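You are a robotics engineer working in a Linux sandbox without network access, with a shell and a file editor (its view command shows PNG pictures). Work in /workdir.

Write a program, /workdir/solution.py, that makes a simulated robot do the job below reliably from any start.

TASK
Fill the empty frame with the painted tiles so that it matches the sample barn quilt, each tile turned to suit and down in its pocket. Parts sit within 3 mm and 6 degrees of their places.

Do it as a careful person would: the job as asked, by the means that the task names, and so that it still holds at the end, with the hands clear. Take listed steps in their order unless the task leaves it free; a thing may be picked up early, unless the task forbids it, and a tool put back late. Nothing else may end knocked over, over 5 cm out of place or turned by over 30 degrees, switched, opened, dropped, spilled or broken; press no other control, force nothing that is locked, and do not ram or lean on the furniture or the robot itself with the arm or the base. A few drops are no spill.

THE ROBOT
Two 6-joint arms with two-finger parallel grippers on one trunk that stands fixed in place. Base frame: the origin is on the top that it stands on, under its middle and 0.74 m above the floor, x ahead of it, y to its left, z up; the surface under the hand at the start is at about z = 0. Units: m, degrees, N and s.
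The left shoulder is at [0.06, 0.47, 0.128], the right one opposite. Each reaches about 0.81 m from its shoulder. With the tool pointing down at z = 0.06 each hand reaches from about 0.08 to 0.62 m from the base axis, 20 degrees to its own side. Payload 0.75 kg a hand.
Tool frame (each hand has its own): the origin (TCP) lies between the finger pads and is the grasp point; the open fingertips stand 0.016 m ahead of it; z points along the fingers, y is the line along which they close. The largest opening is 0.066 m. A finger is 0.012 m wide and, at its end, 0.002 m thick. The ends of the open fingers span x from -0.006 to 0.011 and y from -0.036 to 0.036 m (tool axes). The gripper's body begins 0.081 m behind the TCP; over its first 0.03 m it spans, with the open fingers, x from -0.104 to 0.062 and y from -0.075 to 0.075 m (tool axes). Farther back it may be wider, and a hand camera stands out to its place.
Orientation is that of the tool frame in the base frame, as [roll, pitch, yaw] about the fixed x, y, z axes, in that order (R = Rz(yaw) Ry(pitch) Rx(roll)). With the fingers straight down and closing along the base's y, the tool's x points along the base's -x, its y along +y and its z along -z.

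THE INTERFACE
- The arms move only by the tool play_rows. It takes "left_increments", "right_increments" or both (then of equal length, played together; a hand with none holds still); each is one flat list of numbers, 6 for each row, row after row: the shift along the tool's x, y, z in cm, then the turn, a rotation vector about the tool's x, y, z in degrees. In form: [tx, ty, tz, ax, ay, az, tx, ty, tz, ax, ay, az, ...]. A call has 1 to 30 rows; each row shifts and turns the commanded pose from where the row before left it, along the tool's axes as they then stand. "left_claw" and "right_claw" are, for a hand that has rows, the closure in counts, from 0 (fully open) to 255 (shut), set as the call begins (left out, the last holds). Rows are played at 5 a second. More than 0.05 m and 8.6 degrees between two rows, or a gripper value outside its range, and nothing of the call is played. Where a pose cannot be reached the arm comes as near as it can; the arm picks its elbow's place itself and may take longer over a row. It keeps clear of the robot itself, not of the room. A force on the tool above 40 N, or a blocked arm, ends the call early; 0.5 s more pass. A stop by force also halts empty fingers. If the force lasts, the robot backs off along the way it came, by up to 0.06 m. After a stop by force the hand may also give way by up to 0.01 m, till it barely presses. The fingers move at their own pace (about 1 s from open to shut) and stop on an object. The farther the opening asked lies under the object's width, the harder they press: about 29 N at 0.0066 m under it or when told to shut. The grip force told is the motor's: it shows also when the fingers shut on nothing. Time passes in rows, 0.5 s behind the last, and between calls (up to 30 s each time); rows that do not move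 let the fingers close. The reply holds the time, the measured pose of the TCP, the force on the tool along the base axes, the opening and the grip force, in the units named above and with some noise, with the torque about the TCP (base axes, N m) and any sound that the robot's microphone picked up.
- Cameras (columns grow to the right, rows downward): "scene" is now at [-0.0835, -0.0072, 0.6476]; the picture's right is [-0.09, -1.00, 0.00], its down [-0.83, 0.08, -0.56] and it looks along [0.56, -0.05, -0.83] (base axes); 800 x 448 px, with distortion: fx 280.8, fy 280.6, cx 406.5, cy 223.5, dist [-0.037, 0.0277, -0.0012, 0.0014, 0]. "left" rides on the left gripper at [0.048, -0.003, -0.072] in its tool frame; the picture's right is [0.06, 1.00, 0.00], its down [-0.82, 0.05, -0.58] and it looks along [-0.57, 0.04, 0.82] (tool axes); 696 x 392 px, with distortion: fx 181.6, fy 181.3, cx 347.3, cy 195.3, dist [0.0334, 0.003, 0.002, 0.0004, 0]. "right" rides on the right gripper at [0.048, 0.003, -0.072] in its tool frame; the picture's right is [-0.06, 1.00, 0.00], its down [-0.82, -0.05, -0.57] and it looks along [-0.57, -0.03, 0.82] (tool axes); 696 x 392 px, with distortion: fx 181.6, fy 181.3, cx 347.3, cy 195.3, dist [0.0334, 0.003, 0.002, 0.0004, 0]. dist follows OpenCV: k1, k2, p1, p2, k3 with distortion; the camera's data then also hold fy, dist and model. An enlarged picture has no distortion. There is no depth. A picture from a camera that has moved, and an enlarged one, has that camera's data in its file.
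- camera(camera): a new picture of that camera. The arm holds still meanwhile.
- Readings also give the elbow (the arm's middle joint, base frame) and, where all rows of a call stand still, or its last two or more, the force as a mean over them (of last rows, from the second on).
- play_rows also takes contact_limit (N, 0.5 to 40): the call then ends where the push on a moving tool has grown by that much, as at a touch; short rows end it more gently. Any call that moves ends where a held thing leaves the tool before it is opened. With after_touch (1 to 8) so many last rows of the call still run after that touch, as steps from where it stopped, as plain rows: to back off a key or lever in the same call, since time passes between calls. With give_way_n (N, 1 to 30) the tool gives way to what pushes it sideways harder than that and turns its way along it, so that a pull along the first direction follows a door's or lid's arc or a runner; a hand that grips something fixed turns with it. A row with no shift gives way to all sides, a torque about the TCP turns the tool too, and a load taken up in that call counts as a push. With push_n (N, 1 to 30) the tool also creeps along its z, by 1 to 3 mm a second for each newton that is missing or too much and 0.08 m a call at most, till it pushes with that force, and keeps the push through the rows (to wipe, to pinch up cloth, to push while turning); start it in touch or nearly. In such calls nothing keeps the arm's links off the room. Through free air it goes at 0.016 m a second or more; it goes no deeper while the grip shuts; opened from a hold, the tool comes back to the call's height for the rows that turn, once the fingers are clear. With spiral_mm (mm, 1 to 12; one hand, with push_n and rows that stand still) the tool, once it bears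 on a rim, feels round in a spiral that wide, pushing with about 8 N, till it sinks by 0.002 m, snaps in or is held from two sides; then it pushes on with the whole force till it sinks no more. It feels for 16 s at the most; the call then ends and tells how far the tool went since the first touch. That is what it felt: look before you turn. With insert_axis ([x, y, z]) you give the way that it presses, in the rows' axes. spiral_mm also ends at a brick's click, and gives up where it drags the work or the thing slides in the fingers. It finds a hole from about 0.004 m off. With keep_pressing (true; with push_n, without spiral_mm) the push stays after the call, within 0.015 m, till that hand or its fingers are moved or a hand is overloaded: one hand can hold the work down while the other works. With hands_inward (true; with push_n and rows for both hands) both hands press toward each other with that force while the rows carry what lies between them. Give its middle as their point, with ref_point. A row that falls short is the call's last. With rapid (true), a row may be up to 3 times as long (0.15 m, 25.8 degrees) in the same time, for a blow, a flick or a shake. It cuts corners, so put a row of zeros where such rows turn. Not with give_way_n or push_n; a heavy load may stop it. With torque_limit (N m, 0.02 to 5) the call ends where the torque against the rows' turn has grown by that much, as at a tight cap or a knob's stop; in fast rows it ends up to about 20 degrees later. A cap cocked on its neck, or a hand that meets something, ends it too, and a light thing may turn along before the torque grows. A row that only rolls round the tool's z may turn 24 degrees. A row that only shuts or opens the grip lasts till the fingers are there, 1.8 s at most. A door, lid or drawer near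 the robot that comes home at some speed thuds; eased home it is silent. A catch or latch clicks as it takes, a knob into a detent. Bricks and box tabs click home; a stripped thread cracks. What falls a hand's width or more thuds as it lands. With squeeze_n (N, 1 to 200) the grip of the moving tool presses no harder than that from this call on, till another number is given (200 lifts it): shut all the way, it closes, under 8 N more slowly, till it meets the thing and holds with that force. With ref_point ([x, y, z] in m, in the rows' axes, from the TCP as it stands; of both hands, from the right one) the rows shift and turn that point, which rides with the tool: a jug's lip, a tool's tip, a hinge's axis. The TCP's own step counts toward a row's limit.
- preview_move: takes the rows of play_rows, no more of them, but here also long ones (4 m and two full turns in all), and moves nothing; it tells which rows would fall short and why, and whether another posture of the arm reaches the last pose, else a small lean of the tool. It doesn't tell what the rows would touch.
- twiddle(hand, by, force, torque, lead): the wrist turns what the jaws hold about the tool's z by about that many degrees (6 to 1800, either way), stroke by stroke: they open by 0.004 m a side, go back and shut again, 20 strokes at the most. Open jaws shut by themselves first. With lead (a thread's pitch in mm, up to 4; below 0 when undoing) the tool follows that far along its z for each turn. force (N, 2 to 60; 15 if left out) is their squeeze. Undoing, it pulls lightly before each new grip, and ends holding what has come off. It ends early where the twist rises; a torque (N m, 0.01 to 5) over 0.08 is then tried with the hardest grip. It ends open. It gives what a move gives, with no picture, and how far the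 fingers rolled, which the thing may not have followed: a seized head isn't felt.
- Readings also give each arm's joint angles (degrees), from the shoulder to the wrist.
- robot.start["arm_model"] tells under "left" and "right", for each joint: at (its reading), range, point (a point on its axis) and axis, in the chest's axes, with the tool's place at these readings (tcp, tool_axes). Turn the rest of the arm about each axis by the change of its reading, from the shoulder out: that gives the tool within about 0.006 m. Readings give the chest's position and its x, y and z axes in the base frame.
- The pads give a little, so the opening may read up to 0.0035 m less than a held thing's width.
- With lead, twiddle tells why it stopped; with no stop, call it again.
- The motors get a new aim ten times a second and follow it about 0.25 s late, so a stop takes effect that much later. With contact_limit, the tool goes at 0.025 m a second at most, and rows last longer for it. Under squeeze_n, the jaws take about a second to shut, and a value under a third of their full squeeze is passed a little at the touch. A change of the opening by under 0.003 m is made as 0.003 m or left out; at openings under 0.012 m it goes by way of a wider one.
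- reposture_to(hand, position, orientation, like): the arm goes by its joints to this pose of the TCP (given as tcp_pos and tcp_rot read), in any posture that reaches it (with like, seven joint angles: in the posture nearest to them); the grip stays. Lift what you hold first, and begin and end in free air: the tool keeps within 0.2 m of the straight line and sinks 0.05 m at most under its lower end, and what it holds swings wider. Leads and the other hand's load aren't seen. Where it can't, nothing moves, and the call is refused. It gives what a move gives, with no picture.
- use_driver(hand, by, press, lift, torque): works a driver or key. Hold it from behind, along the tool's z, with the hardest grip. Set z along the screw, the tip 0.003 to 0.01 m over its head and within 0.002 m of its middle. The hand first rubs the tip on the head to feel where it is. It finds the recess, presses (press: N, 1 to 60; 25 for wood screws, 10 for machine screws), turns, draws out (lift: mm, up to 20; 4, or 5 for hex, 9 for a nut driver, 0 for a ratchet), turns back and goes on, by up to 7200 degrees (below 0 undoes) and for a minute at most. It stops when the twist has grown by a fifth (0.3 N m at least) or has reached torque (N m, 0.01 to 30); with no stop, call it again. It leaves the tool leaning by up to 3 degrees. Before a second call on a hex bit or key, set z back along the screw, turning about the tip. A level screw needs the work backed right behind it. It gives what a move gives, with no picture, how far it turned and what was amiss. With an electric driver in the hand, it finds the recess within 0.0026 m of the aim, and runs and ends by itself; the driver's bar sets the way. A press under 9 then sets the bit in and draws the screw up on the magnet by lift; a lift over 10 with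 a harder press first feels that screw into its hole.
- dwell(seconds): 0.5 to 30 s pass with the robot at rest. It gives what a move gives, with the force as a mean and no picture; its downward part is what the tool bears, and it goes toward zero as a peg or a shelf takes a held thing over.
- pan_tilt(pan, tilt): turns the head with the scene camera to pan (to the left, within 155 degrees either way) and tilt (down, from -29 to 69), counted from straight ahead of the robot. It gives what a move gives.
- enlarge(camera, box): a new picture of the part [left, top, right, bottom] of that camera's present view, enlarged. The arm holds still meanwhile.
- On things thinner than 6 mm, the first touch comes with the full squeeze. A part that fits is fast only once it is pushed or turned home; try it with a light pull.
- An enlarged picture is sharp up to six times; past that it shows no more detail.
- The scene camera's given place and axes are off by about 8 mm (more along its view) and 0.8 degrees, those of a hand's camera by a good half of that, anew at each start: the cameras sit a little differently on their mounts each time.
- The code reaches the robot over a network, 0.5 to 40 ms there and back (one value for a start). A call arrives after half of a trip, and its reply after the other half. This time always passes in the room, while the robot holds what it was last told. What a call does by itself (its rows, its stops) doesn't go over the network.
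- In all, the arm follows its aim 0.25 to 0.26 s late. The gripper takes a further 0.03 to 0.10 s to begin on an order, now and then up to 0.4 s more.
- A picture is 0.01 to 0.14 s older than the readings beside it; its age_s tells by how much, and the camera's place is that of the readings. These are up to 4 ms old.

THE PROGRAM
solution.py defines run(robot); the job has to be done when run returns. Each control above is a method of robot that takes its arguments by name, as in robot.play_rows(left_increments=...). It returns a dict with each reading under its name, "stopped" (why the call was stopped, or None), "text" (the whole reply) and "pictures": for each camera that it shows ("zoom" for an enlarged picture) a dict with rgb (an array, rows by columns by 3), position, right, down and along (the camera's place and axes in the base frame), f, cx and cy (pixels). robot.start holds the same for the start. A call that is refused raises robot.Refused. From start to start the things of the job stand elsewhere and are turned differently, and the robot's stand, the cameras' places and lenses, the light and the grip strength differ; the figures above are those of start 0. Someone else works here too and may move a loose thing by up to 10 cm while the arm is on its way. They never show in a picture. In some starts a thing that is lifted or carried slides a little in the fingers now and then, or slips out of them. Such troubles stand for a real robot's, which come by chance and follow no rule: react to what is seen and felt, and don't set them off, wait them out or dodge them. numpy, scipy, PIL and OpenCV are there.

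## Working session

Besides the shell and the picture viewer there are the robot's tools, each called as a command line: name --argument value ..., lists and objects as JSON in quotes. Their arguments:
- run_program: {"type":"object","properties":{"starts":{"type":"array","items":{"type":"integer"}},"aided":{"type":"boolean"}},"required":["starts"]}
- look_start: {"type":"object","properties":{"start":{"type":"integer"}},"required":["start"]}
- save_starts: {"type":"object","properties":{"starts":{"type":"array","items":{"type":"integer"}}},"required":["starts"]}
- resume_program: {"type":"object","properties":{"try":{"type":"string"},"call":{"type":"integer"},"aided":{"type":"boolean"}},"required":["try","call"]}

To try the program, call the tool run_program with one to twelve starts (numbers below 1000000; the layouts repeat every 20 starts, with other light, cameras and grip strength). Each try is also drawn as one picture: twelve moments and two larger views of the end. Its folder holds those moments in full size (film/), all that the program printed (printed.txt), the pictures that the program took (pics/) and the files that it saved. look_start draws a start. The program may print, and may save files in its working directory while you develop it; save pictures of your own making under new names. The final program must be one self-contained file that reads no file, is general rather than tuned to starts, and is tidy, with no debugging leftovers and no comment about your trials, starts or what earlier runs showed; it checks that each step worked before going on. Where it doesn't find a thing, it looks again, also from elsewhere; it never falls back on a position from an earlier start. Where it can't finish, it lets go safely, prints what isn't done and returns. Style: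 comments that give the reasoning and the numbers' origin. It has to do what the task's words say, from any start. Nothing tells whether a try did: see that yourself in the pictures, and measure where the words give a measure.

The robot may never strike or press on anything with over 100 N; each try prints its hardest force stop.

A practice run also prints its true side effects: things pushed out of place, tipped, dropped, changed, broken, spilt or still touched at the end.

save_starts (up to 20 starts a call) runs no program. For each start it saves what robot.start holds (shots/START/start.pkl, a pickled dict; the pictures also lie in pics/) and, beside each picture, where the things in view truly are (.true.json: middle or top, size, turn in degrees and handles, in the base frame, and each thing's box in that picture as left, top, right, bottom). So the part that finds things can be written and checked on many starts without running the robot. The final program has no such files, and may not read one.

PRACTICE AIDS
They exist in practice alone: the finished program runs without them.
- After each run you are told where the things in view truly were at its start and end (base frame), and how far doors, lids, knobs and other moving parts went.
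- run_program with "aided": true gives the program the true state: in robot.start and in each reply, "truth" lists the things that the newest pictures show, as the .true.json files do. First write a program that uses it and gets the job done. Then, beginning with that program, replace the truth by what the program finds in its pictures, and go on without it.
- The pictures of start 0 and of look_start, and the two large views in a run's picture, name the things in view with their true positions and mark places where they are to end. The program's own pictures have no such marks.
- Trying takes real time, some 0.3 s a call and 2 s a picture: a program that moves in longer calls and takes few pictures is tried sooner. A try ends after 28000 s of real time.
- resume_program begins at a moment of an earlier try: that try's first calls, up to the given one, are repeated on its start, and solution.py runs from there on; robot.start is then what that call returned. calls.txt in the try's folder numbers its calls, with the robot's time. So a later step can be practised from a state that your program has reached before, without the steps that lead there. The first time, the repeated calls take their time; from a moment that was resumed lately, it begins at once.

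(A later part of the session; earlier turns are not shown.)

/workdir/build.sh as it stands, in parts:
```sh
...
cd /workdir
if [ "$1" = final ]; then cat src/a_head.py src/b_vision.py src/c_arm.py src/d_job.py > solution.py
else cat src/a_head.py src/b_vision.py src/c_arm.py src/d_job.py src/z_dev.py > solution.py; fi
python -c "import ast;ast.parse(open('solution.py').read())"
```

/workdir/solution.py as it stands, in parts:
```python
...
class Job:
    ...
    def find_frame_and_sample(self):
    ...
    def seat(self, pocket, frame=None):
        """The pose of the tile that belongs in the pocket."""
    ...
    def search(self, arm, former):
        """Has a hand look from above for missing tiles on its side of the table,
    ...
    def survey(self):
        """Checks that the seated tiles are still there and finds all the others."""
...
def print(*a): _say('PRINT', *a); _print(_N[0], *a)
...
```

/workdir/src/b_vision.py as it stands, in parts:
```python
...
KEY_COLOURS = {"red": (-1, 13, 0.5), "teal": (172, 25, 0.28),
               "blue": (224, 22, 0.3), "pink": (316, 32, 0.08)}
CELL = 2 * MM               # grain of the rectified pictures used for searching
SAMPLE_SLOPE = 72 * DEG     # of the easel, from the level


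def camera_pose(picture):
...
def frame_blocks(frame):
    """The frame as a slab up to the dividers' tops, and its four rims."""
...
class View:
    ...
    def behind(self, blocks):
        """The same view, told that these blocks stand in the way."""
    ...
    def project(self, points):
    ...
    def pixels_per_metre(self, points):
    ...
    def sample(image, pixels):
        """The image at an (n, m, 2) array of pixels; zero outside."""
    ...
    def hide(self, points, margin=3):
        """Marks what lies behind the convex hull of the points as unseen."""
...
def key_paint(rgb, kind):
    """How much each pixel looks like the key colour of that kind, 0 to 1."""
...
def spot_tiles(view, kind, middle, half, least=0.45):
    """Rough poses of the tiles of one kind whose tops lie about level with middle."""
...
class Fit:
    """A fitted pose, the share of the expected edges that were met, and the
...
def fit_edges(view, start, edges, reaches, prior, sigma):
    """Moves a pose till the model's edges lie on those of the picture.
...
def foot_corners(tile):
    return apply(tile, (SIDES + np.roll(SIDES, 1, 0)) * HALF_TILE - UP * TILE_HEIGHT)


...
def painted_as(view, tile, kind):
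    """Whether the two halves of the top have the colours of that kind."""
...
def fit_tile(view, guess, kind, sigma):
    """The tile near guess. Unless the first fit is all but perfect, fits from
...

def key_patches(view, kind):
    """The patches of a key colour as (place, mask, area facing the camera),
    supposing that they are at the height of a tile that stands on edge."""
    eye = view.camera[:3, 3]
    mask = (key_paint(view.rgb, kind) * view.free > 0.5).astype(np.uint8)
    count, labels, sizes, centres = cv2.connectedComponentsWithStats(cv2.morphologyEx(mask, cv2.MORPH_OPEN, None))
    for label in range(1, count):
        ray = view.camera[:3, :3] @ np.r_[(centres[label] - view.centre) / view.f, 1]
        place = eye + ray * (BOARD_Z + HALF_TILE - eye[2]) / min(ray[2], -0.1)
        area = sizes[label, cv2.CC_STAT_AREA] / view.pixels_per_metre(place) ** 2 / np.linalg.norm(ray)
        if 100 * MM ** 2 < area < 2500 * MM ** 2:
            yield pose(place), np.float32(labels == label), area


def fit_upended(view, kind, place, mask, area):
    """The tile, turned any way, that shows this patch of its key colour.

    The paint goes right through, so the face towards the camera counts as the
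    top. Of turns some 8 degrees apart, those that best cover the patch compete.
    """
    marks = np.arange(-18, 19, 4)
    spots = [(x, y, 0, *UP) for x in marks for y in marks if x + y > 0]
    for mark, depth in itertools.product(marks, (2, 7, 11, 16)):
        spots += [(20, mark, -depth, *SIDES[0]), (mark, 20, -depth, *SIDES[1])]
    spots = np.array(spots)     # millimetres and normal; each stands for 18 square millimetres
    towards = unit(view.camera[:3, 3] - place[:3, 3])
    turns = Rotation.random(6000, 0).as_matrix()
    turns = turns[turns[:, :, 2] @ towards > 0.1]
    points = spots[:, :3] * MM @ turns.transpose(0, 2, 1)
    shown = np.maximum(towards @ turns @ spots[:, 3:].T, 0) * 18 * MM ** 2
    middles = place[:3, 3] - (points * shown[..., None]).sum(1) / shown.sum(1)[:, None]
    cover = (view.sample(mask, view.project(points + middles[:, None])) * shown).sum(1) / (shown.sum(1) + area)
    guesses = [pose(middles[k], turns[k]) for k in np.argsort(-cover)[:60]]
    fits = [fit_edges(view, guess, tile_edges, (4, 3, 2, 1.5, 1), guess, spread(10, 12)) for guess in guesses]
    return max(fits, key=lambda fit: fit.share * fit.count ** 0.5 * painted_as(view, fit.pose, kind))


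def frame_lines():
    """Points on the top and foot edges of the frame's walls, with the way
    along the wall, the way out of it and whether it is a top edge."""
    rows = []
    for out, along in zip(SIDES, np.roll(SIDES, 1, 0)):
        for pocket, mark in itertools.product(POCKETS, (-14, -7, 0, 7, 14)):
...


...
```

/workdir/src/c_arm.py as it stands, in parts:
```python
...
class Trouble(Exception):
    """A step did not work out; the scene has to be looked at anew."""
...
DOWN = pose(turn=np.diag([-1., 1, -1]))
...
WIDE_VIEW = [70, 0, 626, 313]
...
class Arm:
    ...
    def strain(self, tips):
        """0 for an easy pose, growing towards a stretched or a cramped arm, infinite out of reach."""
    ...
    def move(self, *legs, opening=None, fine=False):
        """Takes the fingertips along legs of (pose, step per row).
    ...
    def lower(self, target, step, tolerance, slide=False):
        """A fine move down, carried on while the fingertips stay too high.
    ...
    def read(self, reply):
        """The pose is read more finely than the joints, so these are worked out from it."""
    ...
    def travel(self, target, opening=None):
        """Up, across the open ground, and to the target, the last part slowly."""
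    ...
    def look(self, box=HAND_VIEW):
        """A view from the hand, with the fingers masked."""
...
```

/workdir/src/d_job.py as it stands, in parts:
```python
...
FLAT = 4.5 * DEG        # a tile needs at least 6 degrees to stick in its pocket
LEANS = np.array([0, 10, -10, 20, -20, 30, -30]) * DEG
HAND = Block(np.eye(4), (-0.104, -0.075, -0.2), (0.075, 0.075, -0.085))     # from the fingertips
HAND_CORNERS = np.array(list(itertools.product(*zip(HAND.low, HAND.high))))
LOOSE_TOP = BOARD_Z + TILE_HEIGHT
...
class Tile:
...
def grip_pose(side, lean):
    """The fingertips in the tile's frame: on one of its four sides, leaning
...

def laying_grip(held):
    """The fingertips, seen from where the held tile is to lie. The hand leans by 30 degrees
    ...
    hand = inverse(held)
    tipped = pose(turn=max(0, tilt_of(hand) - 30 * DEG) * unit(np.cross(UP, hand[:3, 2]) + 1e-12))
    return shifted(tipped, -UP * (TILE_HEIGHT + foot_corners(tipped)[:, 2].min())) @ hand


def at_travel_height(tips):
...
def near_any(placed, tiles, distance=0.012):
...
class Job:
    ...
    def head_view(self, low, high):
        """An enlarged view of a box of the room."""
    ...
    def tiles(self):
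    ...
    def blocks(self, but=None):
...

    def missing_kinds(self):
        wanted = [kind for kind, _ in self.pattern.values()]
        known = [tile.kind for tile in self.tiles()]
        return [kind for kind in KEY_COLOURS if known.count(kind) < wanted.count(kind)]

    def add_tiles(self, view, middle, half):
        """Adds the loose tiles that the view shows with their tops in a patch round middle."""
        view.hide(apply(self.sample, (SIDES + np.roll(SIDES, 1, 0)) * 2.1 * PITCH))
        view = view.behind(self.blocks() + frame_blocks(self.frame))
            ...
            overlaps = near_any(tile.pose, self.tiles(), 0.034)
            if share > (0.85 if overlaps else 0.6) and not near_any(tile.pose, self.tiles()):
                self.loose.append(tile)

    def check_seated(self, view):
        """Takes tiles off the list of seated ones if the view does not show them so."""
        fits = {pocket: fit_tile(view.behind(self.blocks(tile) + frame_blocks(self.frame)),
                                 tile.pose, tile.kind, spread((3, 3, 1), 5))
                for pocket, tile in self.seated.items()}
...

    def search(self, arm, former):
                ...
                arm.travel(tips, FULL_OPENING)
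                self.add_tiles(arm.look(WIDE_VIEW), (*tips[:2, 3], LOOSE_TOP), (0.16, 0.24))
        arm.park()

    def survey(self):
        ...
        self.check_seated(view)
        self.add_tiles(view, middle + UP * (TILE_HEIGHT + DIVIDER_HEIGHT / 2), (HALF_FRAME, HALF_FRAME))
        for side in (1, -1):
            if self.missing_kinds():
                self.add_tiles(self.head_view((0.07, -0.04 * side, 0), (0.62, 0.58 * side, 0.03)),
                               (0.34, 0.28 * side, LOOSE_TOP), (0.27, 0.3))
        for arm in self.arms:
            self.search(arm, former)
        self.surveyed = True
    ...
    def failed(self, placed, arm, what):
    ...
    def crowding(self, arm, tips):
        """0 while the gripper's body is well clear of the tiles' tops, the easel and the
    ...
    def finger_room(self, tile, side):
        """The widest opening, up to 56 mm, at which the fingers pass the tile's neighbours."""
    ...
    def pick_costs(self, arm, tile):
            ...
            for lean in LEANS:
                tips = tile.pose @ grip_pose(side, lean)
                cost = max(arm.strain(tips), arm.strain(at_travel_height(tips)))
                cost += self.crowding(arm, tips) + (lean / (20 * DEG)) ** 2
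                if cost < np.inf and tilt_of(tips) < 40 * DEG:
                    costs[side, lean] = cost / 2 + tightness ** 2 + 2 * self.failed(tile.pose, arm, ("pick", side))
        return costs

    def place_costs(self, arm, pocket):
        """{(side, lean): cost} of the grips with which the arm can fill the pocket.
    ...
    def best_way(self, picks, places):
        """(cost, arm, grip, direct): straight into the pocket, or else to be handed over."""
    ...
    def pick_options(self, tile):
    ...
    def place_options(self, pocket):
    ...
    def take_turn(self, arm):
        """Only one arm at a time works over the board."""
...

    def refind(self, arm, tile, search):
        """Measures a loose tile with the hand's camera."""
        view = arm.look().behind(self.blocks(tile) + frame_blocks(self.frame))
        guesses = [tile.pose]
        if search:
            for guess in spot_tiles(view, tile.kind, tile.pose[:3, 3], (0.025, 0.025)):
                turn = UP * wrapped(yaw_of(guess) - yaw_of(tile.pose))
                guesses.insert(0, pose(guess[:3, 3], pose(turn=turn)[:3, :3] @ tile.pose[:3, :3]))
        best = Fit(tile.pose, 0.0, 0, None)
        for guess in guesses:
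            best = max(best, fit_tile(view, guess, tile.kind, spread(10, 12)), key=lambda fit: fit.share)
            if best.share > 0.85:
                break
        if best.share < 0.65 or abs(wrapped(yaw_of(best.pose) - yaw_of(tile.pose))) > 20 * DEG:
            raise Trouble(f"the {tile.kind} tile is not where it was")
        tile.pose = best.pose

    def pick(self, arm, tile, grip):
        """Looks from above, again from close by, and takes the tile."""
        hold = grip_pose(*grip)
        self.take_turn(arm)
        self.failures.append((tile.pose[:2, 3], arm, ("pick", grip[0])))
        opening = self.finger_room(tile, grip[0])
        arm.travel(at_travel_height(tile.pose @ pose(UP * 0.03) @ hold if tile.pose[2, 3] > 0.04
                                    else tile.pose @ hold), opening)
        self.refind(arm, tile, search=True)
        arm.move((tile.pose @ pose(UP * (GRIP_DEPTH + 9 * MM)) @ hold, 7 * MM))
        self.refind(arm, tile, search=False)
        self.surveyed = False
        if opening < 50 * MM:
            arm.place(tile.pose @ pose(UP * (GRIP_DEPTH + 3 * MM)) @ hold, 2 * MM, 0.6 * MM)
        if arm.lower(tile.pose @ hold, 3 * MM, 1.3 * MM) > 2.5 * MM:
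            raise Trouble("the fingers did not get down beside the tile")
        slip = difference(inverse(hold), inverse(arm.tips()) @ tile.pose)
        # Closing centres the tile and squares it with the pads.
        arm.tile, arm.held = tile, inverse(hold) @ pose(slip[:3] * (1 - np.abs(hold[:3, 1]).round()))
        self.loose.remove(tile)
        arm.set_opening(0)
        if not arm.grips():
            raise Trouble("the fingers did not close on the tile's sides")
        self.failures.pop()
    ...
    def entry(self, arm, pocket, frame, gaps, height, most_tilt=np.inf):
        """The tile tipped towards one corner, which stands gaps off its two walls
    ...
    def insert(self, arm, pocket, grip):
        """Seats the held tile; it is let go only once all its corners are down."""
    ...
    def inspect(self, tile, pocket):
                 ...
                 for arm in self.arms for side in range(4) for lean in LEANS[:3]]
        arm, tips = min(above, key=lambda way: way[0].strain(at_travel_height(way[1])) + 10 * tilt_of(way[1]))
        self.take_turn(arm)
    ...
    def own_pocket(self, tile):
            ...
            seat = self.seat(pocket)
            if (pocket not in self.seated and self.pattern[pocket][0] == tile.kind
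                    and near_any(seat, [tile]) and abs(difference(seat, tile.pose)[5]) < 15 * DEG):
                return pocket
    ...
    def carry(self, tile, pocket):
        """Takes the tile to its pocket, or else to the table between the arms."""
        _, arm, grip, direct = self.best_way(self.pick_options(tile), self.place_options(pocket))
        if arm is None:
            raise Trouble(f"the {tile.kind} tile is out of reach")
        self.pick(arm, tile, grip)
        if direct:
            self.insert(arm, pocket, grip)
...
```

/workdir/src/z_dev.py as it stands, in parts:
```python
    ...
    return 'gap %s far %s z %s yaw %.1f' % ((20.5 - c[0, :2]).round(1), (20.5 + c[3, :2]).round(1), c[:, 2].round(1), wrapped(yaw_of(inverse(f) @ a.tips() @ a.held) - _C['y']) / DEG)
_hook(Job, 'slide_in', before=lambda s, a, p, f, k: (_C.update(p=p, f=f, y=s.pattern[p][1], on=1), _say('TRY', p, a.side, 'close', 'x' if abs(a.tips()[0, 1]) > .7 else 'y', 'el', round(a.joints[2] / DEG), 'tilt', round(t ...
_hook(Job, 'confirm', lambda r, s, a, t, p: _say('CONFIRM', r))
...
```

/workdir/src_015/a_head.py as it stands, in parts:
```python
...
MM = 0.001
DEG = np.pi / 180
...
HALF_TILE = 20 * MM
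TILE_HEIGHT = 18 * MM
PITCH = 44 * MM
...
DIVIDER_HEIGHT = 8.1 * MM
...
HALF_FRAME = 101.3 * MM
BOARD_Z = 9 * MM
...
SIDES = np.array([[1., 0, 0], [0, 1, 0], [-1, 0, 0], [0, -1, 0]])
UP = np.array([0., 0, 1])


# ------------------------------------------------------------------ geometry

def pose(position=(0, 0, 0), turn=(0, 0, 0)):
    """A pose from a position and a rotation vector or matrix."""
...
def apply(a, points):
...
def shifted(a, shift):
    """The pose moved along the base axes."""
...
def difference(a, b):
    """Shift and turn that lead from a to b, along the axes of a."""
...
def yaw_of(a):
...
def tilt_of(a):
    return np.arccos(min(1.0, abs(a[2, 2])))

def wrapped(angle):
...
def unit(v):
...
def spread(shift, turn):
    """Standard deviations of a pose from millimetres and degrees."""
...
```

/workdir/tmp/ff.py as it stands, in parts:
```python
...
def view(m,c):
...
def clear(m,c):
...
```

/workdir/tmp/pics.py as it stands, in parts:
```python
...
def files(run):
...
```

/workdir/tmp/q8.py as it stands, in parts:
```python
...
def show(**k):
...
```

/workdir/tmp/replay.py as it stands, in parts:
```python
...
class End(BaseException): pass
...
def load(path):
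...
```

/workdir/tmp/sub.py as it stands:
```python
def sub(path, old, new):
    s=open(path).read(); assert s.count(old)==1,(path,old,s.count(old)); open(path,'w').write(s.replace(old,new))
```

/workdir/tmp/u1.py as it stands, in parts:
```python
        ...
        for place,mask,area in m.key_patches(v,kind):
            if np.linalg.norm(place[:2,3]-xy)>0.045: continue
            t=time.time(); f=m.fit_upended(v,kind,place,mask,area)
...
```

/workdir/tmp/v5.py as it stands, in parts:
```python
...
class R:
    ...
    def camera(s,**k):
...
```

View /workdir/tmp/a.png

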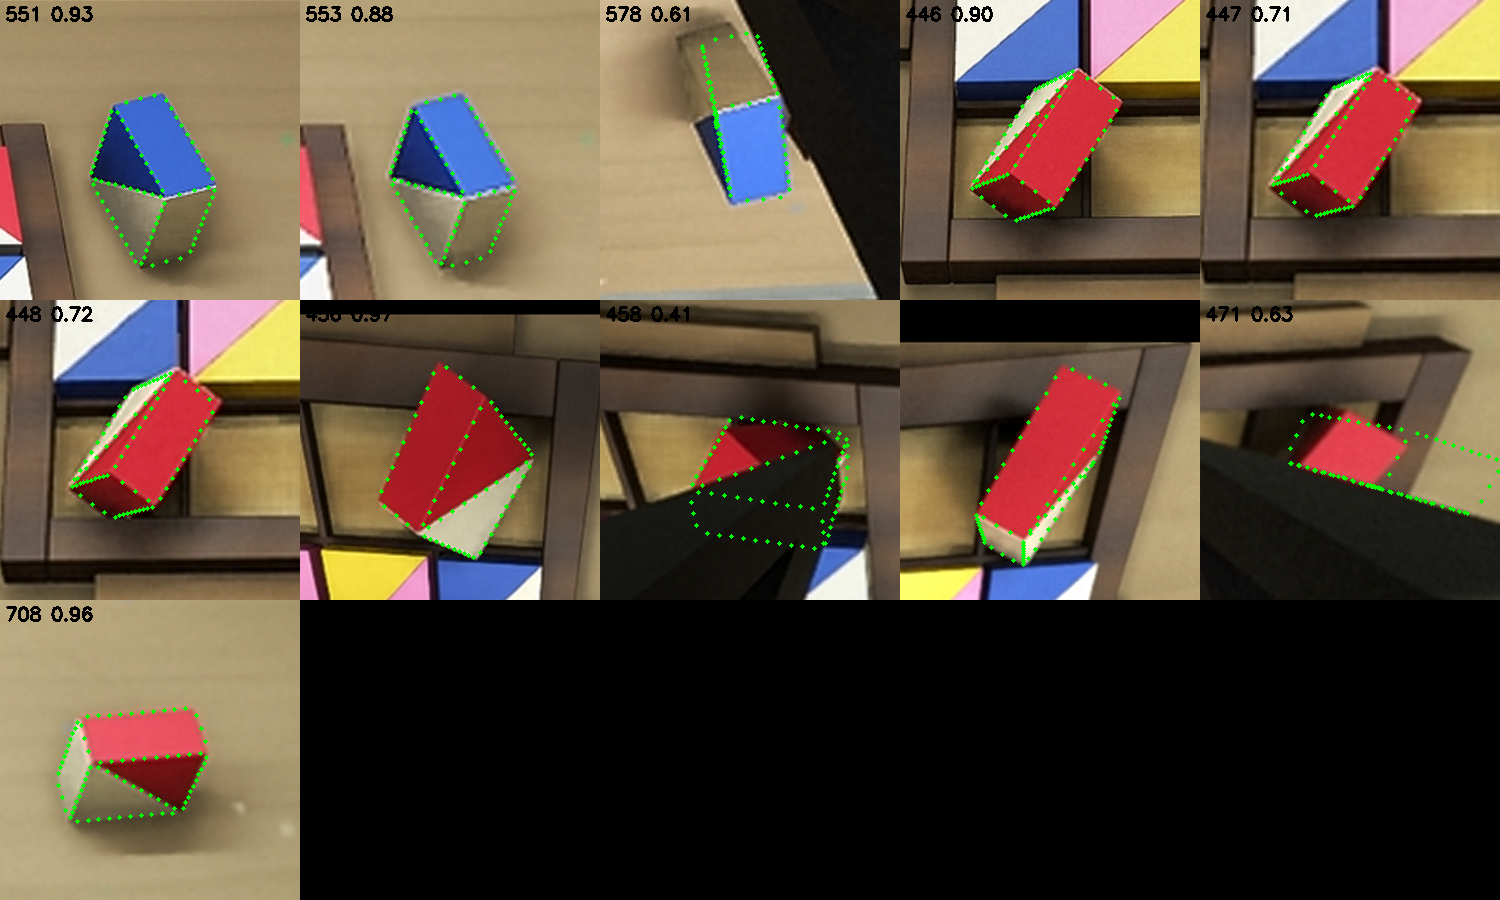

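```bash
cd /workdir && python - <<'E'
import sys; sys.path.insert(0,'tmp')
from sub import sub
sub('src/b_vision.py','''    cover = (view.sample(mask, view.project(points + middles[:, None])) * shown).sum(1) / (shown.sum(1) + area)
    guesses = [pose(middles[k], turns[k]) for k in np.argsort(-cover)[:60]]
    fits = [fit_edges(view, guess, tile_edges, (4, 3, 2, 1.5, 1), guess, spread(10, 12)) for guess in guesses]
''','''    # Along the line of sight, each is placed so that it stands on the board.
    lowest = middles[:, 2] + (turns[:, 2] @ TILE_CORNERS.T).min(1)
    middles += np.outer(BOARD_Z - lowest, towards / towards[2])
    cover = (view.sample(mask, view.project(points + middles[:, None])) * shown).sum(1) / (shown.sum(1) + area)
    guesses = [pose(middles[k], turns[k]) for k in np.argsort(-cover)[:60]]
    fits = [fit_edges(view, guess, tile_edges, (4, 3, 2, 1.5, 1), guess, spread(5, 12)) for guess in guesses]
''')
sub('src/b_vision.py','''    return apply(tile, (SIDES + np.roll(SIDES, 1, 0)) * HALF_TILE - UP * TILE_HEIGHT)''','''    return apply(tile, TILE_CORNERS[:4])''')
sub('src/a_head.py','''UP = np.array([0., 0, 1])
''','''UP = np.array([0., 0, 1])
SQUARE = SIDES + np.roll(SIDES, 1, 0)
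TILE_CORNERS = np.vstack([SQUARE * HALF_TILE - UP * TILE_HEIGHT, SQUARE * HALF_TILE])
''')
sub('src/d_job.py','(SIDES + np.roll(SIDES, 1, 0)) * 2.1 * PITCH','SQUARE * 2.1 * PITCH')
E
./build.sh; OMP_NUM_THREADS=1 python tmp/u1.py 015_start40:blue:410,-200:551,553,570,572,574,576,578 015_start53:red:255,30:446,447,448,456,469 015_start54:red:290,-200:708,723,729,731,733; sed -i 's/>0.045: continue/>0.08: continue/' tmp/u1.py;  OMP_NUM_THREADS=1 python tmp/u1.py 015_start40:blue:410,-240:570,572,574,576 015_start54:red:290,-220:723,729,731,733
```

```text
runs/015_start40 551 [ 404. -219.   29.] 866 share 0.93 76 True centre [ 393. -218.   26.] normal [-0.27  0.96 -0.01] x [-0.01  0.01  1.  ] 0.8
runs/015_start40 553 [ 404. -219.   29.] 847 share 0.9 74 True centre [ 391. -217.   29.] normal [-0.27  0.96 -0.02] x [-0.    0.02  1.  ] 0.7
runs/015_start40 576 [ 437. -228.   29.] 1015 share 0.83 68 True centre [ 402. -218.   36.] normal [-0.34  0.94 -0.04] x [-0.    0.04  1.  ] 0.7
runs/015_start40 578 [ 396. -205.   29.] 661 share 0.32 26 True centre [ 409. -204.   32.] normal [ 0.2  -0.97 -0.17] x [-0.96 -0.22  0.16] 0.7
runs/015_start53 446 [269.  19.  29.] 1188 share 0.84 69 True centre [258.  21.  50.] normal [0.39 0.78 0.49] x [-0.86  0.5  -0.11] 0.8
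runs/015_start53 447 [269.  19.  29.] 1210 share 0.78 64 True centre [264.  21.  40.] normal [0.38 0.78 0.5 ] x [-0.86  0.49 -0.12] 0.7
runs/015_start53 448 [269.  19.  29.] 1206 share 0.77 63 True centre [264.  21.  40.] normal [0.38 0.78 0.5 ] x [-0.86  0.49 -0.12] 0.7
runs/015_start53 456 [253.  27.  29.] 1239 share 0.94 62 True centre [260.  31.  33.] normal [0.39 0.77 0.5 ] x [-0.84  0.52 -0.14] 0.8
runs/015_start53 469 [249.  41.  29.] 996 share 0.82 67 True centre [258.  38.  33.] normal [0.4  0.76 0.52] x [-0.83  0.54 -0.15] 0.8
runs/015_start54 708 [ 289. -197.   29.] 865 share 0.8 66 True centre [ 286. -191.   25.] normal [-1.   -0.1  -0.01] x [ 0.1 -1.  -0. ] 0.7
runs/015_start54 729 [ 286. -176.   29.] 602 share 0.41 34 True centre [ 285. -186.   37.] normal [0.97 0.04 0.25] x [ 0.24  0.13 -0.96] 0.7
runs/015_start54 731 [ 290. -167.   29.] 228 share 0.36 24 True centre [ 277. -146.   39.] normal [-0.67 -0.67  0.32] x [ 0.28 -0.64 -0.72] 0.7
runs/015_start54 733 [ 298. -173.   29.] 1112 share 0.94 77 True centre [ 297. -174.   25.] normal [-1.   -0.05 -0.03] x [ 0.05 -1.   -0.04] 0.7
runs/015_start40 572 [ 389. -243.   29.] 1392 share 0.86 57 True centre [ 388. -221.   41.] normal [-0.29  0.95 -0.06] x [0.02 0.07 1.  ] 0.8
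runs/015_start40 574 [ 422. -246.   29.] 374 share 0.36 24 True centre [ 395. -230.   40.] normal [0.51 0.85 0.11] x [ 0.33 -0.31  0.89] 0.7
runs/015_start40 576 [ 437. -228.   29.] 1015 share 0.83 68 True centre [ 402. -218.   36.] normal [-0.34  0.94 -0.04] x [-0.    0.04  1.  ] 0.7
runs/015_start54 729 [ 286. -176.   29.] 602 share 0.41 34 True centre [ 285. -186.   37.] normal [0.97 0.04 0.25] x [ 0.24  0.13 -0.96] 0.7
runs/015_start54 731 [ 290. -167.   29.] 228 share 0.36 24 True centre [ 277. -146.   39.] normal [-0.67 -0.67  0.32] x [ 0.28 -0.64 -0.72] 0.7
runs/015_start54 733 [ 298. -173.   29.] 1112 share 0.94 77 True centre [ 297. -174.   25.] normal [-1.   -0.05 -0.03] x [ 0.05 -1.   -0.04] 0.7
```

```bash
cd /workdir && python - <<'E'
import sys,re; sys.path.insert(0,'tmp')
from sub import sub
s=open('src/b_vision.py').read()
a=s.index('def key_patches'); b=s.index('def frame_lines')
s=s[:a]+'''def fit_patch(view, kind, place, mask, area):
    """The tile, turned any way, that shows a patch of its key colour: that mask
    of the picture, with that area facing the camera and its middle at place.

    The paint goes right through, so the face towards the camera counts as the
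    top. Of turns some 8 degrees apart, those that best cover the patch compete.
    """
    marks = np.arange(-18, 19, 4)
    spots = [(x, y, 0, *UP) for x in marks for y in marks if x + y > 0]
    for mark, depth in itertools.product(marks, (2, 7, 11, 16)):
        spots += [(20, mark, -depth, *SIDES[0]), (mark, 20, -depth, *SIDES[1])]
    spots = np.array(spots)     # millimetres and normal; each stands for 18 square millimetres
    towards = unit(view.camera[:3, 3] - place)
    turns = Rotation.random(6000, 0).as_matrix()
    turns = turns[turns[:, :, 2] @ towards > 0.1]
    points = spots[:, :3] * MM @ turns.transpose(0, 2, 1)
    shown = np.maximum(towards @ turns @ spots[:, 3:].T, 0) * 18 * MM ** 2
    middles = place - (points * shown[..., None]).sum(1) / shown.sum(1)[:, None]
    # Along the line of sight, each is placed so that it stands on the board.
    lowest = middles[:, 2] + (turns[:, 2] @ TILE_CORNERS.T).min(1)
    middles += np.outer(BOARD_Z - lowest, towards / towards[2])
    cover = (view.sample(mask, view.project(points + middles[:, None])) * shown).sum(1) / (shown.sum(1) + area)
    guesses = [pose(middles[k], turns[k]) for k in np.argsort(-cover)[:60]]
    fits = [fit_edges(view, guess, tile_edges, (4, 3, 2, 1.5, 1), guess, spread(8, 12)) for guess in guesses]
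    return max([fit for fit in fits if fit.share > 0.75 and fit.count > 45 and painted_as(view, fit.pose, kind)],
               key=lambda fit: fit.count, default=None)


def spot_upended(view, kind, middle, half, known):
    """Poses of tiles that stand on edge or lean steeply, as after a fall. They
    show as patches of key colour that none of the known poses accounts for."""
    eye = view.camera[:3, 3]
    mask = cv2.morphologyEx(np.uint8(key_paint(view.rgb, kind) * view.free > 0.5), cv2.MORPH_OPEN, None)
    count, labels, sizes, centres = cv2.connectedComponentsWithStats(mask)
    for label in range(1, count):
        ray = view.camera[:3, :3] @ np.r_[(centres[label] - view.centre) / view.f, 1]
        place = eye + ray * (BOARD_Z + HALF_TILE - eye[2]) / min(ray[2], -0.1)
        area = sizes[label, cv2.CC_STAT_AREA] / view.pixels_per_metre(place) ** 2 / np.linalg.norm(ray)
        if (200 * MM ** 2 < area < 2000 * MM ** 2 and np.all(np.abs(place - middle)[:2] < half)
                and all(np.linalg.norm(place[:2] - tile[:2, 3]) > 0.024 for tile in known)):
            fit = fit_patch(view, kind, place, np.float32(labels == label), area)
            if fit:     # of the two painted faces, the upper one is taken for the top
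                yield fit.pose @ TURNED_OVER if fit.pose[2, 2] < -0.15 else fit.pose


'''+s[b:]
s=s.replace('''SAMPLE_SLOPE = 72 * DEG     # of the easel, from the level
''','''SAMPLE_SLOPE = 72 * DEG     # of the easel, from the level
TURNED_OVER = pose(-UP * TILE_HEIGHT, unit(SIDES[0] + SIDES[1]) * np.pi)    # a tile then looks the same
''')
open('src/b_vision.py','w').write(s)

sub('src/d_job.py','''            if share > (0.85 if overlaps else 0.6) and not near_any(tile.pose, self.tiles()):
                self.loose.append(tile)
''','''            if share > (0.85 if overlaps else 0.6) and not near_any(tile.pose, self.tiles()):
                self.loose.append(tile)
        for kind in self.missing_kinds():
            for placed in spot_upended(view, kind, middle, half, self.poses_of(kind)):
                if not near_any(placed, self.tiles(), 0.02):
                    self.loose.append(Tile(kind, placed))
''')
sub('src/d_job.py','''    def missing_kinds(self):
        wanted = [kind for kind, _ in self.pattern.values()]
        known = [tile.kind for tile in self.tiles()]
        return [kind for kind in KEY_COLOURS if known.count(kind) < wanted.count(kind)]
''','''    def poses_of(self, kind, but=None):
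        return [tile.pose for tile in self.tiles() if tile.kind == kind and tile is not but]

    def missing_kinds(self):
        wanted = [kind for kind, _ in self.pattern.values()]
        return [kind for kind in KEY_COLOURS if len(self.poses_of(kind)) < wanted.count(kind)]
''')
sub('src/d_job.py','''LEANS = np.array([0, 10, -10, 20, -20, 30, -30]) * DEG
''','''# The steep leans are for a tile on edge; they keep the hand's camera before its top.
LEANS = np.array([0, 10, -10, 20, -20, 30, -30, 45, 60, 75]) * DEG
''')
sub('src/d_job.py','''                tips = tile.pose @ grip_pose(side, lean)
                cost = max(arm.strain(tips), arm.strain(at_travel_height(tips)))
                cost += self.crowding(arm, tips) + (lean / (20 * DEG)) ** 2
                if cost < np.inf and tilt_of(tips) < 40 * DEG:
                    costs[side, lean] = cost / 2 + tightness ** 2 + 2 * self.failed(tile.pose, arm, ("pick", side))
''','''                tips = tile.pose @ grip_pose(side, lean)
                if tilt_of(tips @ DOWN) > 40 * DEG:
                    continue
                cost = max(arm.strain(tips), arm.strain(at_travel_height(tips)))
                cost += self.crowding(arm, tips) + (lean / (20 * DEG)) ** 2
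                if cost < np.inf:
                    costs[side, lean] = cost / 2 + tightness ** 2 + 2 * self.failed(tile.pose, arm, ("pick", side))
''')
sub('src/a_head.py','''    return np.arccos(min(1.0, abs(a[2, 2])))''','''    return np.arccos(np.clip(a[2, 2], -1, 1))''')
sub('src/d_job.py','max(0, tilt_of(hand) - 30 * DEG)','max(0, tilt_of(hand @ DOWN) - 30 * DEG)')
sub('src/d_job.py','10 * tilt_of(way[1]))','10 * tilt_of(way[1] @ DOWN))')
sub('src/z_dev.py',"round(tilt_of(a.tips()) / DEG)","round(tilt_of(a.tips() @ DOWN) / DEG)")
sub('src/d_job.py','''def laying_grip(held):''','''def over(tile, grip, clearance):
    """The fingertips, drawn up from their grip along the tile's sides till they clear it."""
    tips = tile.pose @ grip_pose(*grip)
    way = unit(UP - tips[2, 1] * tips[:3, 1])
    return shifted(tips, way * (clearance + np.max((apply(tile.pose, TILE_CORNERS) - tips[:3, 3]) @ way)))


def laying_grip(held):''')
s=open('src/d_job.py').read()
a=s.index('    def refind('); b=s.index('        if arm.lower(tile.pose @ hold')
s=s[:a]+'''    def refind(self, arm, tile, search):
        """Measures a loose tile with the hand's camera."""
        view = arm.look().behind(self.blocks(tile) + frame_blocks(self.frame))
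        guesses, place = [tile.pose], tile.pose[:3, 3]
        if search:
            for guess in spot_tiles(view, tile.kind, place, (0.025, 0.025)):
                turn = UP * wrapped(yaw_of(guess) - yaw_of(tile.pose))
                guesses.insert(0, pose(guess[:3, 3], pose(turn=turn)[:3, :3] @ tile.pose[:3, :3]))
            guesses = itertools.chain(
                guesses, spot_upended(view, tile.kind, place, (0.04, 0.04), self.poses_of(tile.kind, tile)))
        best = Fit(tile.pose, 0.0, 0, None)
        for guess in guesses:
            best = max(best, fit_tile(view, guess, tile.kind, spread(10, 12)), key=lambda fit: fit.share)
            if best.share > 0.85:
                break
        if best.share < 0.65:
            raise Trouble(f"the {tile.kind} tile is not where it was")
        tile.pose = best.pose

    def approach(self, tile, pocket):
        """Brings a hand over the tile and looks; if it lies otherwise than was thought,
        the grip is chosen anew. Returns the arm, the grip and whether it suits the pocket."""
        for _ in range(3):
            _, arm, grip, direct = self.best_way(self.pick_options(tile), self.place_options(pocket))
            if arm is None:
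                raise Trouble(f"the {tile.kind} tile is out of reach")
            supposed = tile.pose
            self.take_turn(arm)
            self.failures.append((supposed[:2, 3], arm, ("pick", grip[0])))
            arm.travel(at_travel_height(over(tile, grip, 24 * MM)), self.finger_room(tile, grip[0]))
            self.refind(arm, tile, search=True)
            self.failures.pop()
            if np.linalg.norm(difference(supposed, tile.pose)[3:]) < 20 * DEG:
                return arm, grip, direct
        raise Trouble(f"it is not clear how the {tile.kind} tile lies")

    def pick(self, arm, tile, grip):
        """Looks again from close by, and takes the tile."""
        hold = grip_pose(*grip)
        self.failures.append((tile.pose[:2, 3], arm, ("pick", grip[0])))
        arm.move((over(tile, grip, 9 * MM), 7 * MM))
        self.refind(arm, tile, search=False)
        self.surveyed = False
        if arm.gap < 49 * MM:
            arm.place(over(tile, grip, 3 * MM), 2 * MM, 0.6 * MM)
'''+s[b:]
open('src/d_job.py','w').write(s)
sub('src/d_job.py','''        _, arm, grip, direct = self.best_way(self.pick_options(tile), self.place_options(pocket))
        if arm is None:
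            raise Trouble(f"the {tile.kind} tile is out of reach")
        self.pick(arm, tile, grip)
''','''        arm, grip, direct = self.approach(tile, pocket)
        self.pick(arm, tile, grip)
''')
sub('src/d_job.py','''            if (pocket not in self.seated and self.pattern[pocket][0] == tile.kind
                    and near_any(seat, [tile]) and abs(difference(seat, tile.pose)[5]) < 15 * DEG):''','''            if (pocket not in self.seated and self.pattern[pocket][0] == tile.kind and near_any(seat, [tile])
                    and abs(difference(seat, tile.pose)[5]) < 15 * DEG and tilt_of(tile.pose) < 30 * DEG):''')
E
./build.sh; grep -n "tilt_of" src/*.py | cut -c1-170; sed -n '/def pick(/,/def measure_held/p' src/d_job.py
```

```text
src/a_head.py:95:def tilt_of(a):
src/d_job.py:44:    tipped = pose(turn=max(0, tilt_of(hand @ DOWN) - 30 * DEG) * unit(np.cross(UP, hand[:3, 2]) + 1e-12))
src/d_job.py:261:                if tilt_of(tips @ DOWN) > 40 * DEG:
src/d_job.py:539:        arm, tips = min(above, key=lambda way: way[0].strain(at_travel_height(way[1])) + 10 * tilt_of(way[1] @ DOWN))
src/d_job.py:549:                    and abs(difference(seat, tile.pose)[5]) < 15 * DEG and tilt_of(tile.pose) < 30 * DEG):
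src/z_dev.py:40:_hook(Job, 'survey', lambda r, s: _say('survey', len(s.seated), len(s.loose), ' '.join('%s%d,%d,%d/%d' % (t.kind[0], *(t.pose[:3, 3] / MM).round(), round(
src/z_dev.py:41:_hook(Job, 'pick', before=lambda s, a, t, g: _say('PICK', a.side, t.kind, (t.pose[:3, 3] / MM).round(), 'tilt', round(tilt_of(t.pose) / DEG), g[0], round(
src/z_dev.py:51:_hook(Job, 'slide_in', before=lambda s, a, p, f, k: (_C.update(p=p, f=f, y=s.pattern[p][1], on=1), _say('TRY', p, a.side, 'close', 'x' if abs(a.tips()[0, 
    def pick(self, arm, tile, grip):
        """Looks again from close by, and takes the tile."""
        hold = grip_pose(*grip)
        self.failures.append((tile.pose[:2, 3], arm, ("pick", grip[0])))
        arm.move((over(tile, grip, 9 * MM), 7 * MM))
        self.refind(arm, tile, search=False)
        self.surveyed = False
        if arm.gap < 49 * MM:
            arm.place(over(tile, grip, 3 * MM), 2 * MM, 0.6 * MM)
        if arm.lower(tile.pose @ hold, 3 * MM, 1.3 * MM) > 2.5 * MM:
            raise Trouble("the fingers did not get down beside the tile")
        slip = difference(inverse(hold), inverse(arm.tips()) @ tile.pose)
        # Closing centres the tile and squares it with the pads.
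        arm.tile, arm.held = tile, inverse(hold) @ pose(slip[:3] * (1 - np.abs(hold[:3, 1]).round()))
        self.loose.remove(tile)
        arm.set_opening(0)
        if not arm.grips():
            raise Trouble("the fingers did not close on the tile's sides")
        self.failures.pop()

    def measure_held(self, arm, view):
```

```bash
cd /workdir && cat > tmp/u2.py <<'E'
"""u2.py RUN: every recorded survey's head views through the present code; seated tiles taken from a full search."""
import sys,time; sys.path.insert(0,'tmp')
from replay import *
m=load('solution.py')
for run in sys.argv[1:]:
    start,log=pickle.load(open(run+'/log.pkl','rb')); F=files(run)
    q=[i for i,l in enumerate(log) if l[1].get('camera')=='scene']
    class R:
        def pan_tilt(s,**k): pass
        def camera(s,**k):
            if not s.q: raise End()
            i=s.q.pop(0); r=dict(log[i][2]); r['pictures']={a:dict(p,rgb=cv2.imread(F[i+1])[...,::-1].copy()) for a,p in r['pictures'].items()}; return r
        enlarge=camera
    r=R(); r.start=start; r.q=q[:3]; j=m.Job(r); j.find_frame_and_sample(); j.arms=[]
    groups=[]
    for i in q[3:]:
        if groups and i==groups[-1][-1]+1: groups[-1].append(i)
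        else: groups.append([i])
    f=m.fit_patch; calls=[]
    def g(v,k,p,*a):
        x=f(v,k,p,*a); calls.append((k,(p*1000).round()[:2].tolist(),x and (round(x.share,2),x.count,round(m.tilt_of(x.pose)/m.DEG)))); return x
    m.fit_patch=g
    last=None
    for gr in groups[:9]:
        r.q=list(gr); j.seated={p:m.Tile(j.pattern[p][0],j.seat(p)) for p in m.POCKETS}; j.loose=[]; calls.clear()
        try: j.survey()
        except End: pass
        print(run[5:],gr[0]+1,len(j.seated),len(j.loose),calls)
    m.fit_patch=f
E
(OMP_NUM_THREADS=1 python tmp/u2.py runs/015_start4{0,1,4,7,8,9} > tmp/o1.txt 2>&1 &) ; OMP_NUM_THREADS=1 timeout 560 python tmp/u2.py runs/015_start5{0,2,3,4,5,6} > tmp/o2.txt 2>&1; sleep 10; cat tmp/o1.txt tmp/o2.txt | grep -v "\[\]" | cut -c1-220; cat tmp/o1.txt tmp/o2.txt | awk '{print $3+$4}' | sort | uniq -c
```

```text
(no output)
```

```bash
cd /workdir && sleep 200; ps aux | grep u2.py | head; cat tmp/o1.txt tmp/o2.txt | cut -c1-200 | head -50
```

```text
agent     6983  0.0  0.0   4320  2640 ?        S    07:50   0:00 grep u2.py
015_start40 34 0 16 [('pink', [506.0, 80.0], None), ('pink', [419.0, 58.0], None), ('pink', [304.0, 121.0], None)]
015_start40 72 1 15 [('pink', [380.0, -26.0], None), ('pink', [510.0, 255.0], (0.89, 73, 15)), ('pink', [506.0, 80.0], None), ('pink', [419.0, 58.0], None), ('pink', [304.0, 121.0], None), ('blue', [4
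015_start40 193 4 12 [('pink', [393.0, -71.0], None), ('pink', [393.0, -100.0], None), ('pink', [380.0, -25.0], None), ('pink', [380.0, -144.0], None), ('pink', [422.0, 59.0], None), ('pink', [355.0, 
015_start40 303 8 8 [('pink', [393.0, -69.0], None), ('pink', [393.0, -98.0], None), ('pink', [379.0, -25.0], None), ('pink', [380.0, -143.0], None), ('pink', [336.0, -157.0], None), ('pink', [335.0, 
015_start40 412 11 5 [('pink', [391.0, -70.0], None), ('pink', [392.0, -100.0], None), ('pink', [378.0, -26.0], None), ('pink', [378.0, -144.0], None), ('pink', [334.0, -158.0], None), ('pink', [334.0
015_start40 456 11 5 [('pink', [391.0, -70.0], None), ('pink', [392.0, -100.0], None), ('pink', [378.0, -26.0], None), ('pink', [378.0, -144.0], None), ('pink', [334.0, -158.0], None), ('pink', [334.0
015_start40 551 14 2 [('pink', [391.0, -71.0], None), ('pink', [391.0, -100.0], None), ('pink', [377.0, -26.0], None), ('pink', [378.0, -144.0], None), ('pink', [334.0, -158.0], None), ('pink', [333.0
015_start40 582 14 2 [('pink', [391.0, -71.0], None), ('pink', [392.0, -100.0], None), ('pink', [377.0, -26.0], None), ('pink', [378.0, -144.0], None), ('pink', [334.0, -158.0], None), ('pink', [333.0
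015_start40 613 14 2 [('pink', [391.0, -71.0], None), ('pink', [391.0, -100.0], None), ('pink', [377.0, -26.0], None), ('pink', [378.0, -144.0], None), ('pink', [334.0, -158.0], None), ('pink', [333.0
015_start41 35 0 16 [('red', [283.0, 346.0], None)]
015_start41 83 1 15 [('red', [283.0, 345.0], None)]
015_start41 106 1 15 [('red', [283.0, 346.0], None)]
015_start41 173 3 13 [('red', [283.0, 346.0], None)]
015_start41 248 7 9 [('red', [306.0, -5.0], None), ('red', [306.0, -5.0], None)]
015_start41 329 8 6 [('red', [305.0, -5.0], None), ('pink', [329.0, 24.0], None), ('pink', [292.0, 92.0], None), ('red', [305.0, -5.0], None), ('pink', [329.0, 23.0], None), ('pink', [291.0, 91.0], No
015_start41 374 10 6 [('red', [305.0, -5.0], None), ('pink', [291.0, 90.0], None), ('red', [305.0, -5.0], None)]
015_start41 453 13 3 [('red', [261.0, -5.0], None)]
015_start41 518 16 0 []
015_start44 35 0 16 [('red', [427.0, 128.0], None), ('pink', [476.0, 55.0], None), ('pink', [214.0, 185.0], None)]
015_start44 86 1 15 [('pink', [401.0, -74.0], None), ('pink', [379.0, 46.0], None), ('red', [427.0, 129.0], None), ('pink', [379.0, 45.0], None), ('pink', [214.0, 186.0], None)]
015_start44 103 1 15 [('pink', [379.0, 45.0], None), ('red', [427.0, 129.0], None), ('pink', [379.0, 45.0], None), ('pink', [214.0, 186.0], None), ('pink', [137.0, -5.0], None)]
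015_start44 177 3 13 [('pink', [386.0, -73.0], None), ('pink', [394.0, 2.0], None), ('pink', [394.0, -28.0], None), ('pink', [379.0, 46.0], None), ('red', [427.0, 128.0], None), ('pink', [478.0, 55.0]
015_start44 197 3 13 [('pink', [394.0, 2.0], None), ('pink', [394.0, -28.0], None), ('pink', [379.0, 45.0], None), ('red', [427.0, 129.0], None), ('pink', [474.0, 55.0], None), ('pink', [394.0, 2.0], 
015_start44 214 3 13 [('pink', [394.0, 2.0], None), ('pink', [394.0, -28.0], None), ('pink', [379.0, 45.0], None), ('red', [427.0, 129.0], None), ('pink', [477.0, 53.0], None), ('pink', [394.0, 2.0], 
015_start44 283 6 10 [('pink', [393.0, 2.0], None), ('pink', [394.0, -28.0], None), ('pink', [379.0, 45.0], None), ('pink', [383.0, -71.0], None), ('pink', [335.0, 58.0], None), ('red', [427.0, 129.0]
015_start44 304 6 10 [('pink', [393.0, 1.0], None), ('pink', [394.0, -29.0], None), ('pink', [379.0, 45.0], None), ('pink', [381.0, -73.0], None), ('pink', [335.0, 58.0], None), ('red', [427.0, 129.0]
015_start44 378 9 7 [('red', [319.0, -36.0], None), ('pink', [393.0, 2.0], None), ('pink', [393.0, -29.0], None), ('pink', [381.0, -73.0], None), ('pink', [378.0, 45.0], None), ('pink', [337.0, -88.0]
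015_start47 34 0 16 [('pink', [420.0, 82.0], None), ('pink', [199.0, 265.0], None)]
015_start47 83 1 15 [('pink', [369.0, -17.0], None), ('pink', [297.0, -133.0], None), ('red', [452.0, 276.0], None), ('pink', [420.0, 83.0], None), ('pink', [369.0, -17.0], None), ('pink', [123.0, -7.
015_start47 100 1 15 [('pink', [369.0, -17.0], None), ('red', [450.0, 280.0], None), ('pink', [420.0, 82.0], None), ('pink', [369.0, -17.0], None), ('pink', [123.0, -7.0], None)]
015_start47 123 1 15 [('pink', [369.0, -17.0], None), ('red', [451.0, 278.0], None), ('pink', [420.0, 83.0], None), ('pink', [369.0, -17.0], None), ('pink', [123.0, -7.0], None)]
015_start47 181 3 13 [('pink', [383.0, -63.0], None), ('pink', [384.0, -93.0], None), ('pink', [369.0, -18.0], None), ('red', [453.0, 275.0], None), ('pink', [420.0, 82.0], None), ('pink', [369.0, -18
015_start47 256 6 10 [('pink', [383.0, -62.0], None), ('pink', [384.0, -91.0], None), ('pink', [369.0, -17.0], None), ('pink', [372.0, -137.0], None), ('pink', [323.0, -4.0], None)]
015_start47 273 6 10 [('pink', [383.0, -62.0], None), ('pink', [384.0, -91.0], None), ('pink', [369.0, -17.0], None), ('pink', [372.0, -137.0], None), ('pink', [323.0, -4.0], None), ('pink', [369.0, -
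015_start47 348 8 7 [('red', [308.0, -98.0], None), ('blue', [267.0, -13.0], None), ('pink', [383.0, -61.0], None), ('pink', [383.0, -91.0], None), ('pink', [368.0, -17.0], None), ('pink', [371.0, -13
015_start47 391 9 7 [('red', [308.0, -97.0], None), ('pink', [383.0, -61.0], None), ('pink', [383.0, -91.0], None), ('pink', [368.0, -17.0], None), ('pink', [371.0, -136.0], None), ('pink', [323.0, -4
015_start48 34 0 16 [('pink', [454.0, 8.0], None), ('pink', [359.0, 90.0], None), ('pink', [272.0, 142.0], None), ('pink', [248.0, 206.0], None)]
015_start48 69 1 15 [('pink', [400.0, -92.0], None), ('pink', [371.0, -14.0], None), ('pink', [454.0, 8.0], None), ('pink', [371.0, -15.0], None), ('pink', [359.0, 90.0], None), ('pink', [272.0, 142.0
```

```bash
cd /workdir && pkill -f u2.py; python - <<'E'
import sys,re; sys.path.insert(0,'tmp')
from sub import sub
s=open('src/d_job.py').read()
a=s.index('    def add_tiles('); b=s.index('    def check_seated')
s=s[:a]+'''    def add_level_tiles(self, view, middle, half):
        found = []
        for kind in self.missing_kinds():
            for guess in spot_tiles(view, kind, middle, half):
                if not near_any(guess, self.tiles()):
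                    fit = fit_tile(view, guess, kind, spread((10, 10, 8), 15))
                    found.append((fit.share, Tile(kind, fit.pose)))
        for share, tile in sorted(found, key=lambda entry: -entry[0]):
            # Halves of neighbouring tiles can look like one more tile between them,
            # so one that overlaps others has to be seen all round.
            overlaps = near_any(tile.pose, self.tiles(), 0.034)
            if share > (0.85 if overlaps else 0.6) and not near_any(tile.pose, self.tiles()):
                self.loose.append(tile)

    def add_upended_tiles(self, view, middle, half):
        for kind in self.missing_kinds():
            for placed in spot_upended(view, kind, middle, half, self.poses_of(kind)):
                if not near_any(placed, self.tiles(), 0.02):
                    self.loose.append(Tile(kind, placed))

    def add_tiles(self, looks):
        """Adds the missing tiles that these looks show. Each is a view, and the
        middle and half size of the area in which tops are sought."""
        for add in (self.add_level_tiles, self.add_upended_tiles):
            for view, middle, half in looks:
                view.hide(apply(self.sample, SQUARE * 2.1 * PITCH))
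                add(view.behind(self.blocks() + frame_blocks(self.frame)), middle, half)

'''+s[b:]
open('src/d_job.py','w').write(s)
sub('src/d_job.py','''self.add_tiles(arm.look(WIDE_VIEW), (*tips[:2, 3], LOOSE_TOP), (0.16, 0.24))''','''self.add_tiles([(arm.look(WIDE_VIEW), (*tips[:2, 3], LOOSE_TOP), (0.16, 0.24))])''')
sub('src/d_job.py','''        self.add_tiles(view, middle + UP * (TILE_HEIGHT + DIVIDER_HEIGHT / 2), (HALF_FRAME, HALF_FRAME))
        for side in (1, -1):
            if self.missing_kinds():
                self.add_tiles(self.head_view((0.07, -0.04 * side, 0), (0.62, 0.58 * side, 0.03)),
                               (0.34, 0.28 * side, LOOSE_TOP), (0.27, 0.3))
''','''        if self.missing_kinds():
            self.add_tiles([(view, middle + UP * (TILE_HEIGHT + DIVIDER_HEIGHT / 2), (HALF_FRAME, HALF_FRAME))] + [
                (self.head_view((0.07, -0.04 * side, 0), (0.62, 0.58 * side, 0.03)),
                 (0.34, 0.28 * side, LOOSE_TOP), (0.27, 0.3)) for side in (1, -1)])
''')
sub('src/b_vision.py','''    mask = cv2.morphologyEx(np.uint8(key_paint(view.rgb, kind) * view.free > 0.5), cv2.MORPH_OPEN, None)
''','''    paint = key_paint(view.rgb.clip(0, 230), kind)      # so that white does not pass for pink
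    mask = cv2.morphologyEx(np.uint8(paint * view.free > 0.5), cv2.MORPH_OPEN, None)
''')
E
./build.sh; sed -i "s/if not s.q: raise End()/if not s.q: s.q=[s.last]/; s/i=s.q.pop(0); r=dict(log/i=s.last=s.q.pop(0); r=dict(log/; s/groups\[:9\]/groups[:9][::2]+groups[-1:]/" tmp/u2.py
(OMP_NUM_THREADS=1 python -u tmp/u2.py runs/015_start4{0,1,4,7,8,9} > tmp/o1.txt 2>&1 &) ; OMP_NUM_THREADS=1 timeout 560 python -u tmp/u2.py runs/015_start5{3,4,0,2,5,6} > tmp/o2.txt 2>&1; sleep 10; cat tmp/o1.txt tmp/o2.txt | awk '$3+$4!=16 || $5!="[]"' | cut -c1-260; cat tmp/o1.txt tmp/o2.txt | awk '{print $3+$4}' | sort | uniq -c
```

```text
015_start40 193 4 12 [('blue', [405.0, -218.0], (0.93, 76, 91))]
015_start40 412 11 5 [('blue', [404.0, -218.0], (0.87, 71, 91))]
015_start40 551 14 2 [('blue', [404.0, -219.0], (0.91, 75, 91))]
015_start40 613 14 2 [('blue', [404.0, -219.0], (0.9, 74, 91))]
015_start40 737 14 2 [('blue', [404.0, -219.0], (0.91, 75, 91))]
015_start53 446 12 4 [('red', [251.0, 18.0], (0.92, 57, 61))]
015_start54 219 3 13 [('red', [301.0, -205.0], (0.98, 80, 90))]
015_start54 447 8 8 [('red', [300.0, -203.0], (0.96, 79, 90))]
015_start54 593 11 5 [('red', [300.0, -203.0], (0.95, 78, 90))]
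015_start54 892 15 1 [('red', [300.0, -203.0], (0.96, 79, 90))]
015_start50 338 10 5 []
015_start50 493 13 2 []
015_start52 34 0 16 [('pink', [429.0, 332.0], (0.96, 79, 24))]
015_start52 176 4 12 [('pink', [429.0, 332.0], (0.96, 79, 24))]
015_start56 334 9 6 []
      3 15
     64 16
```

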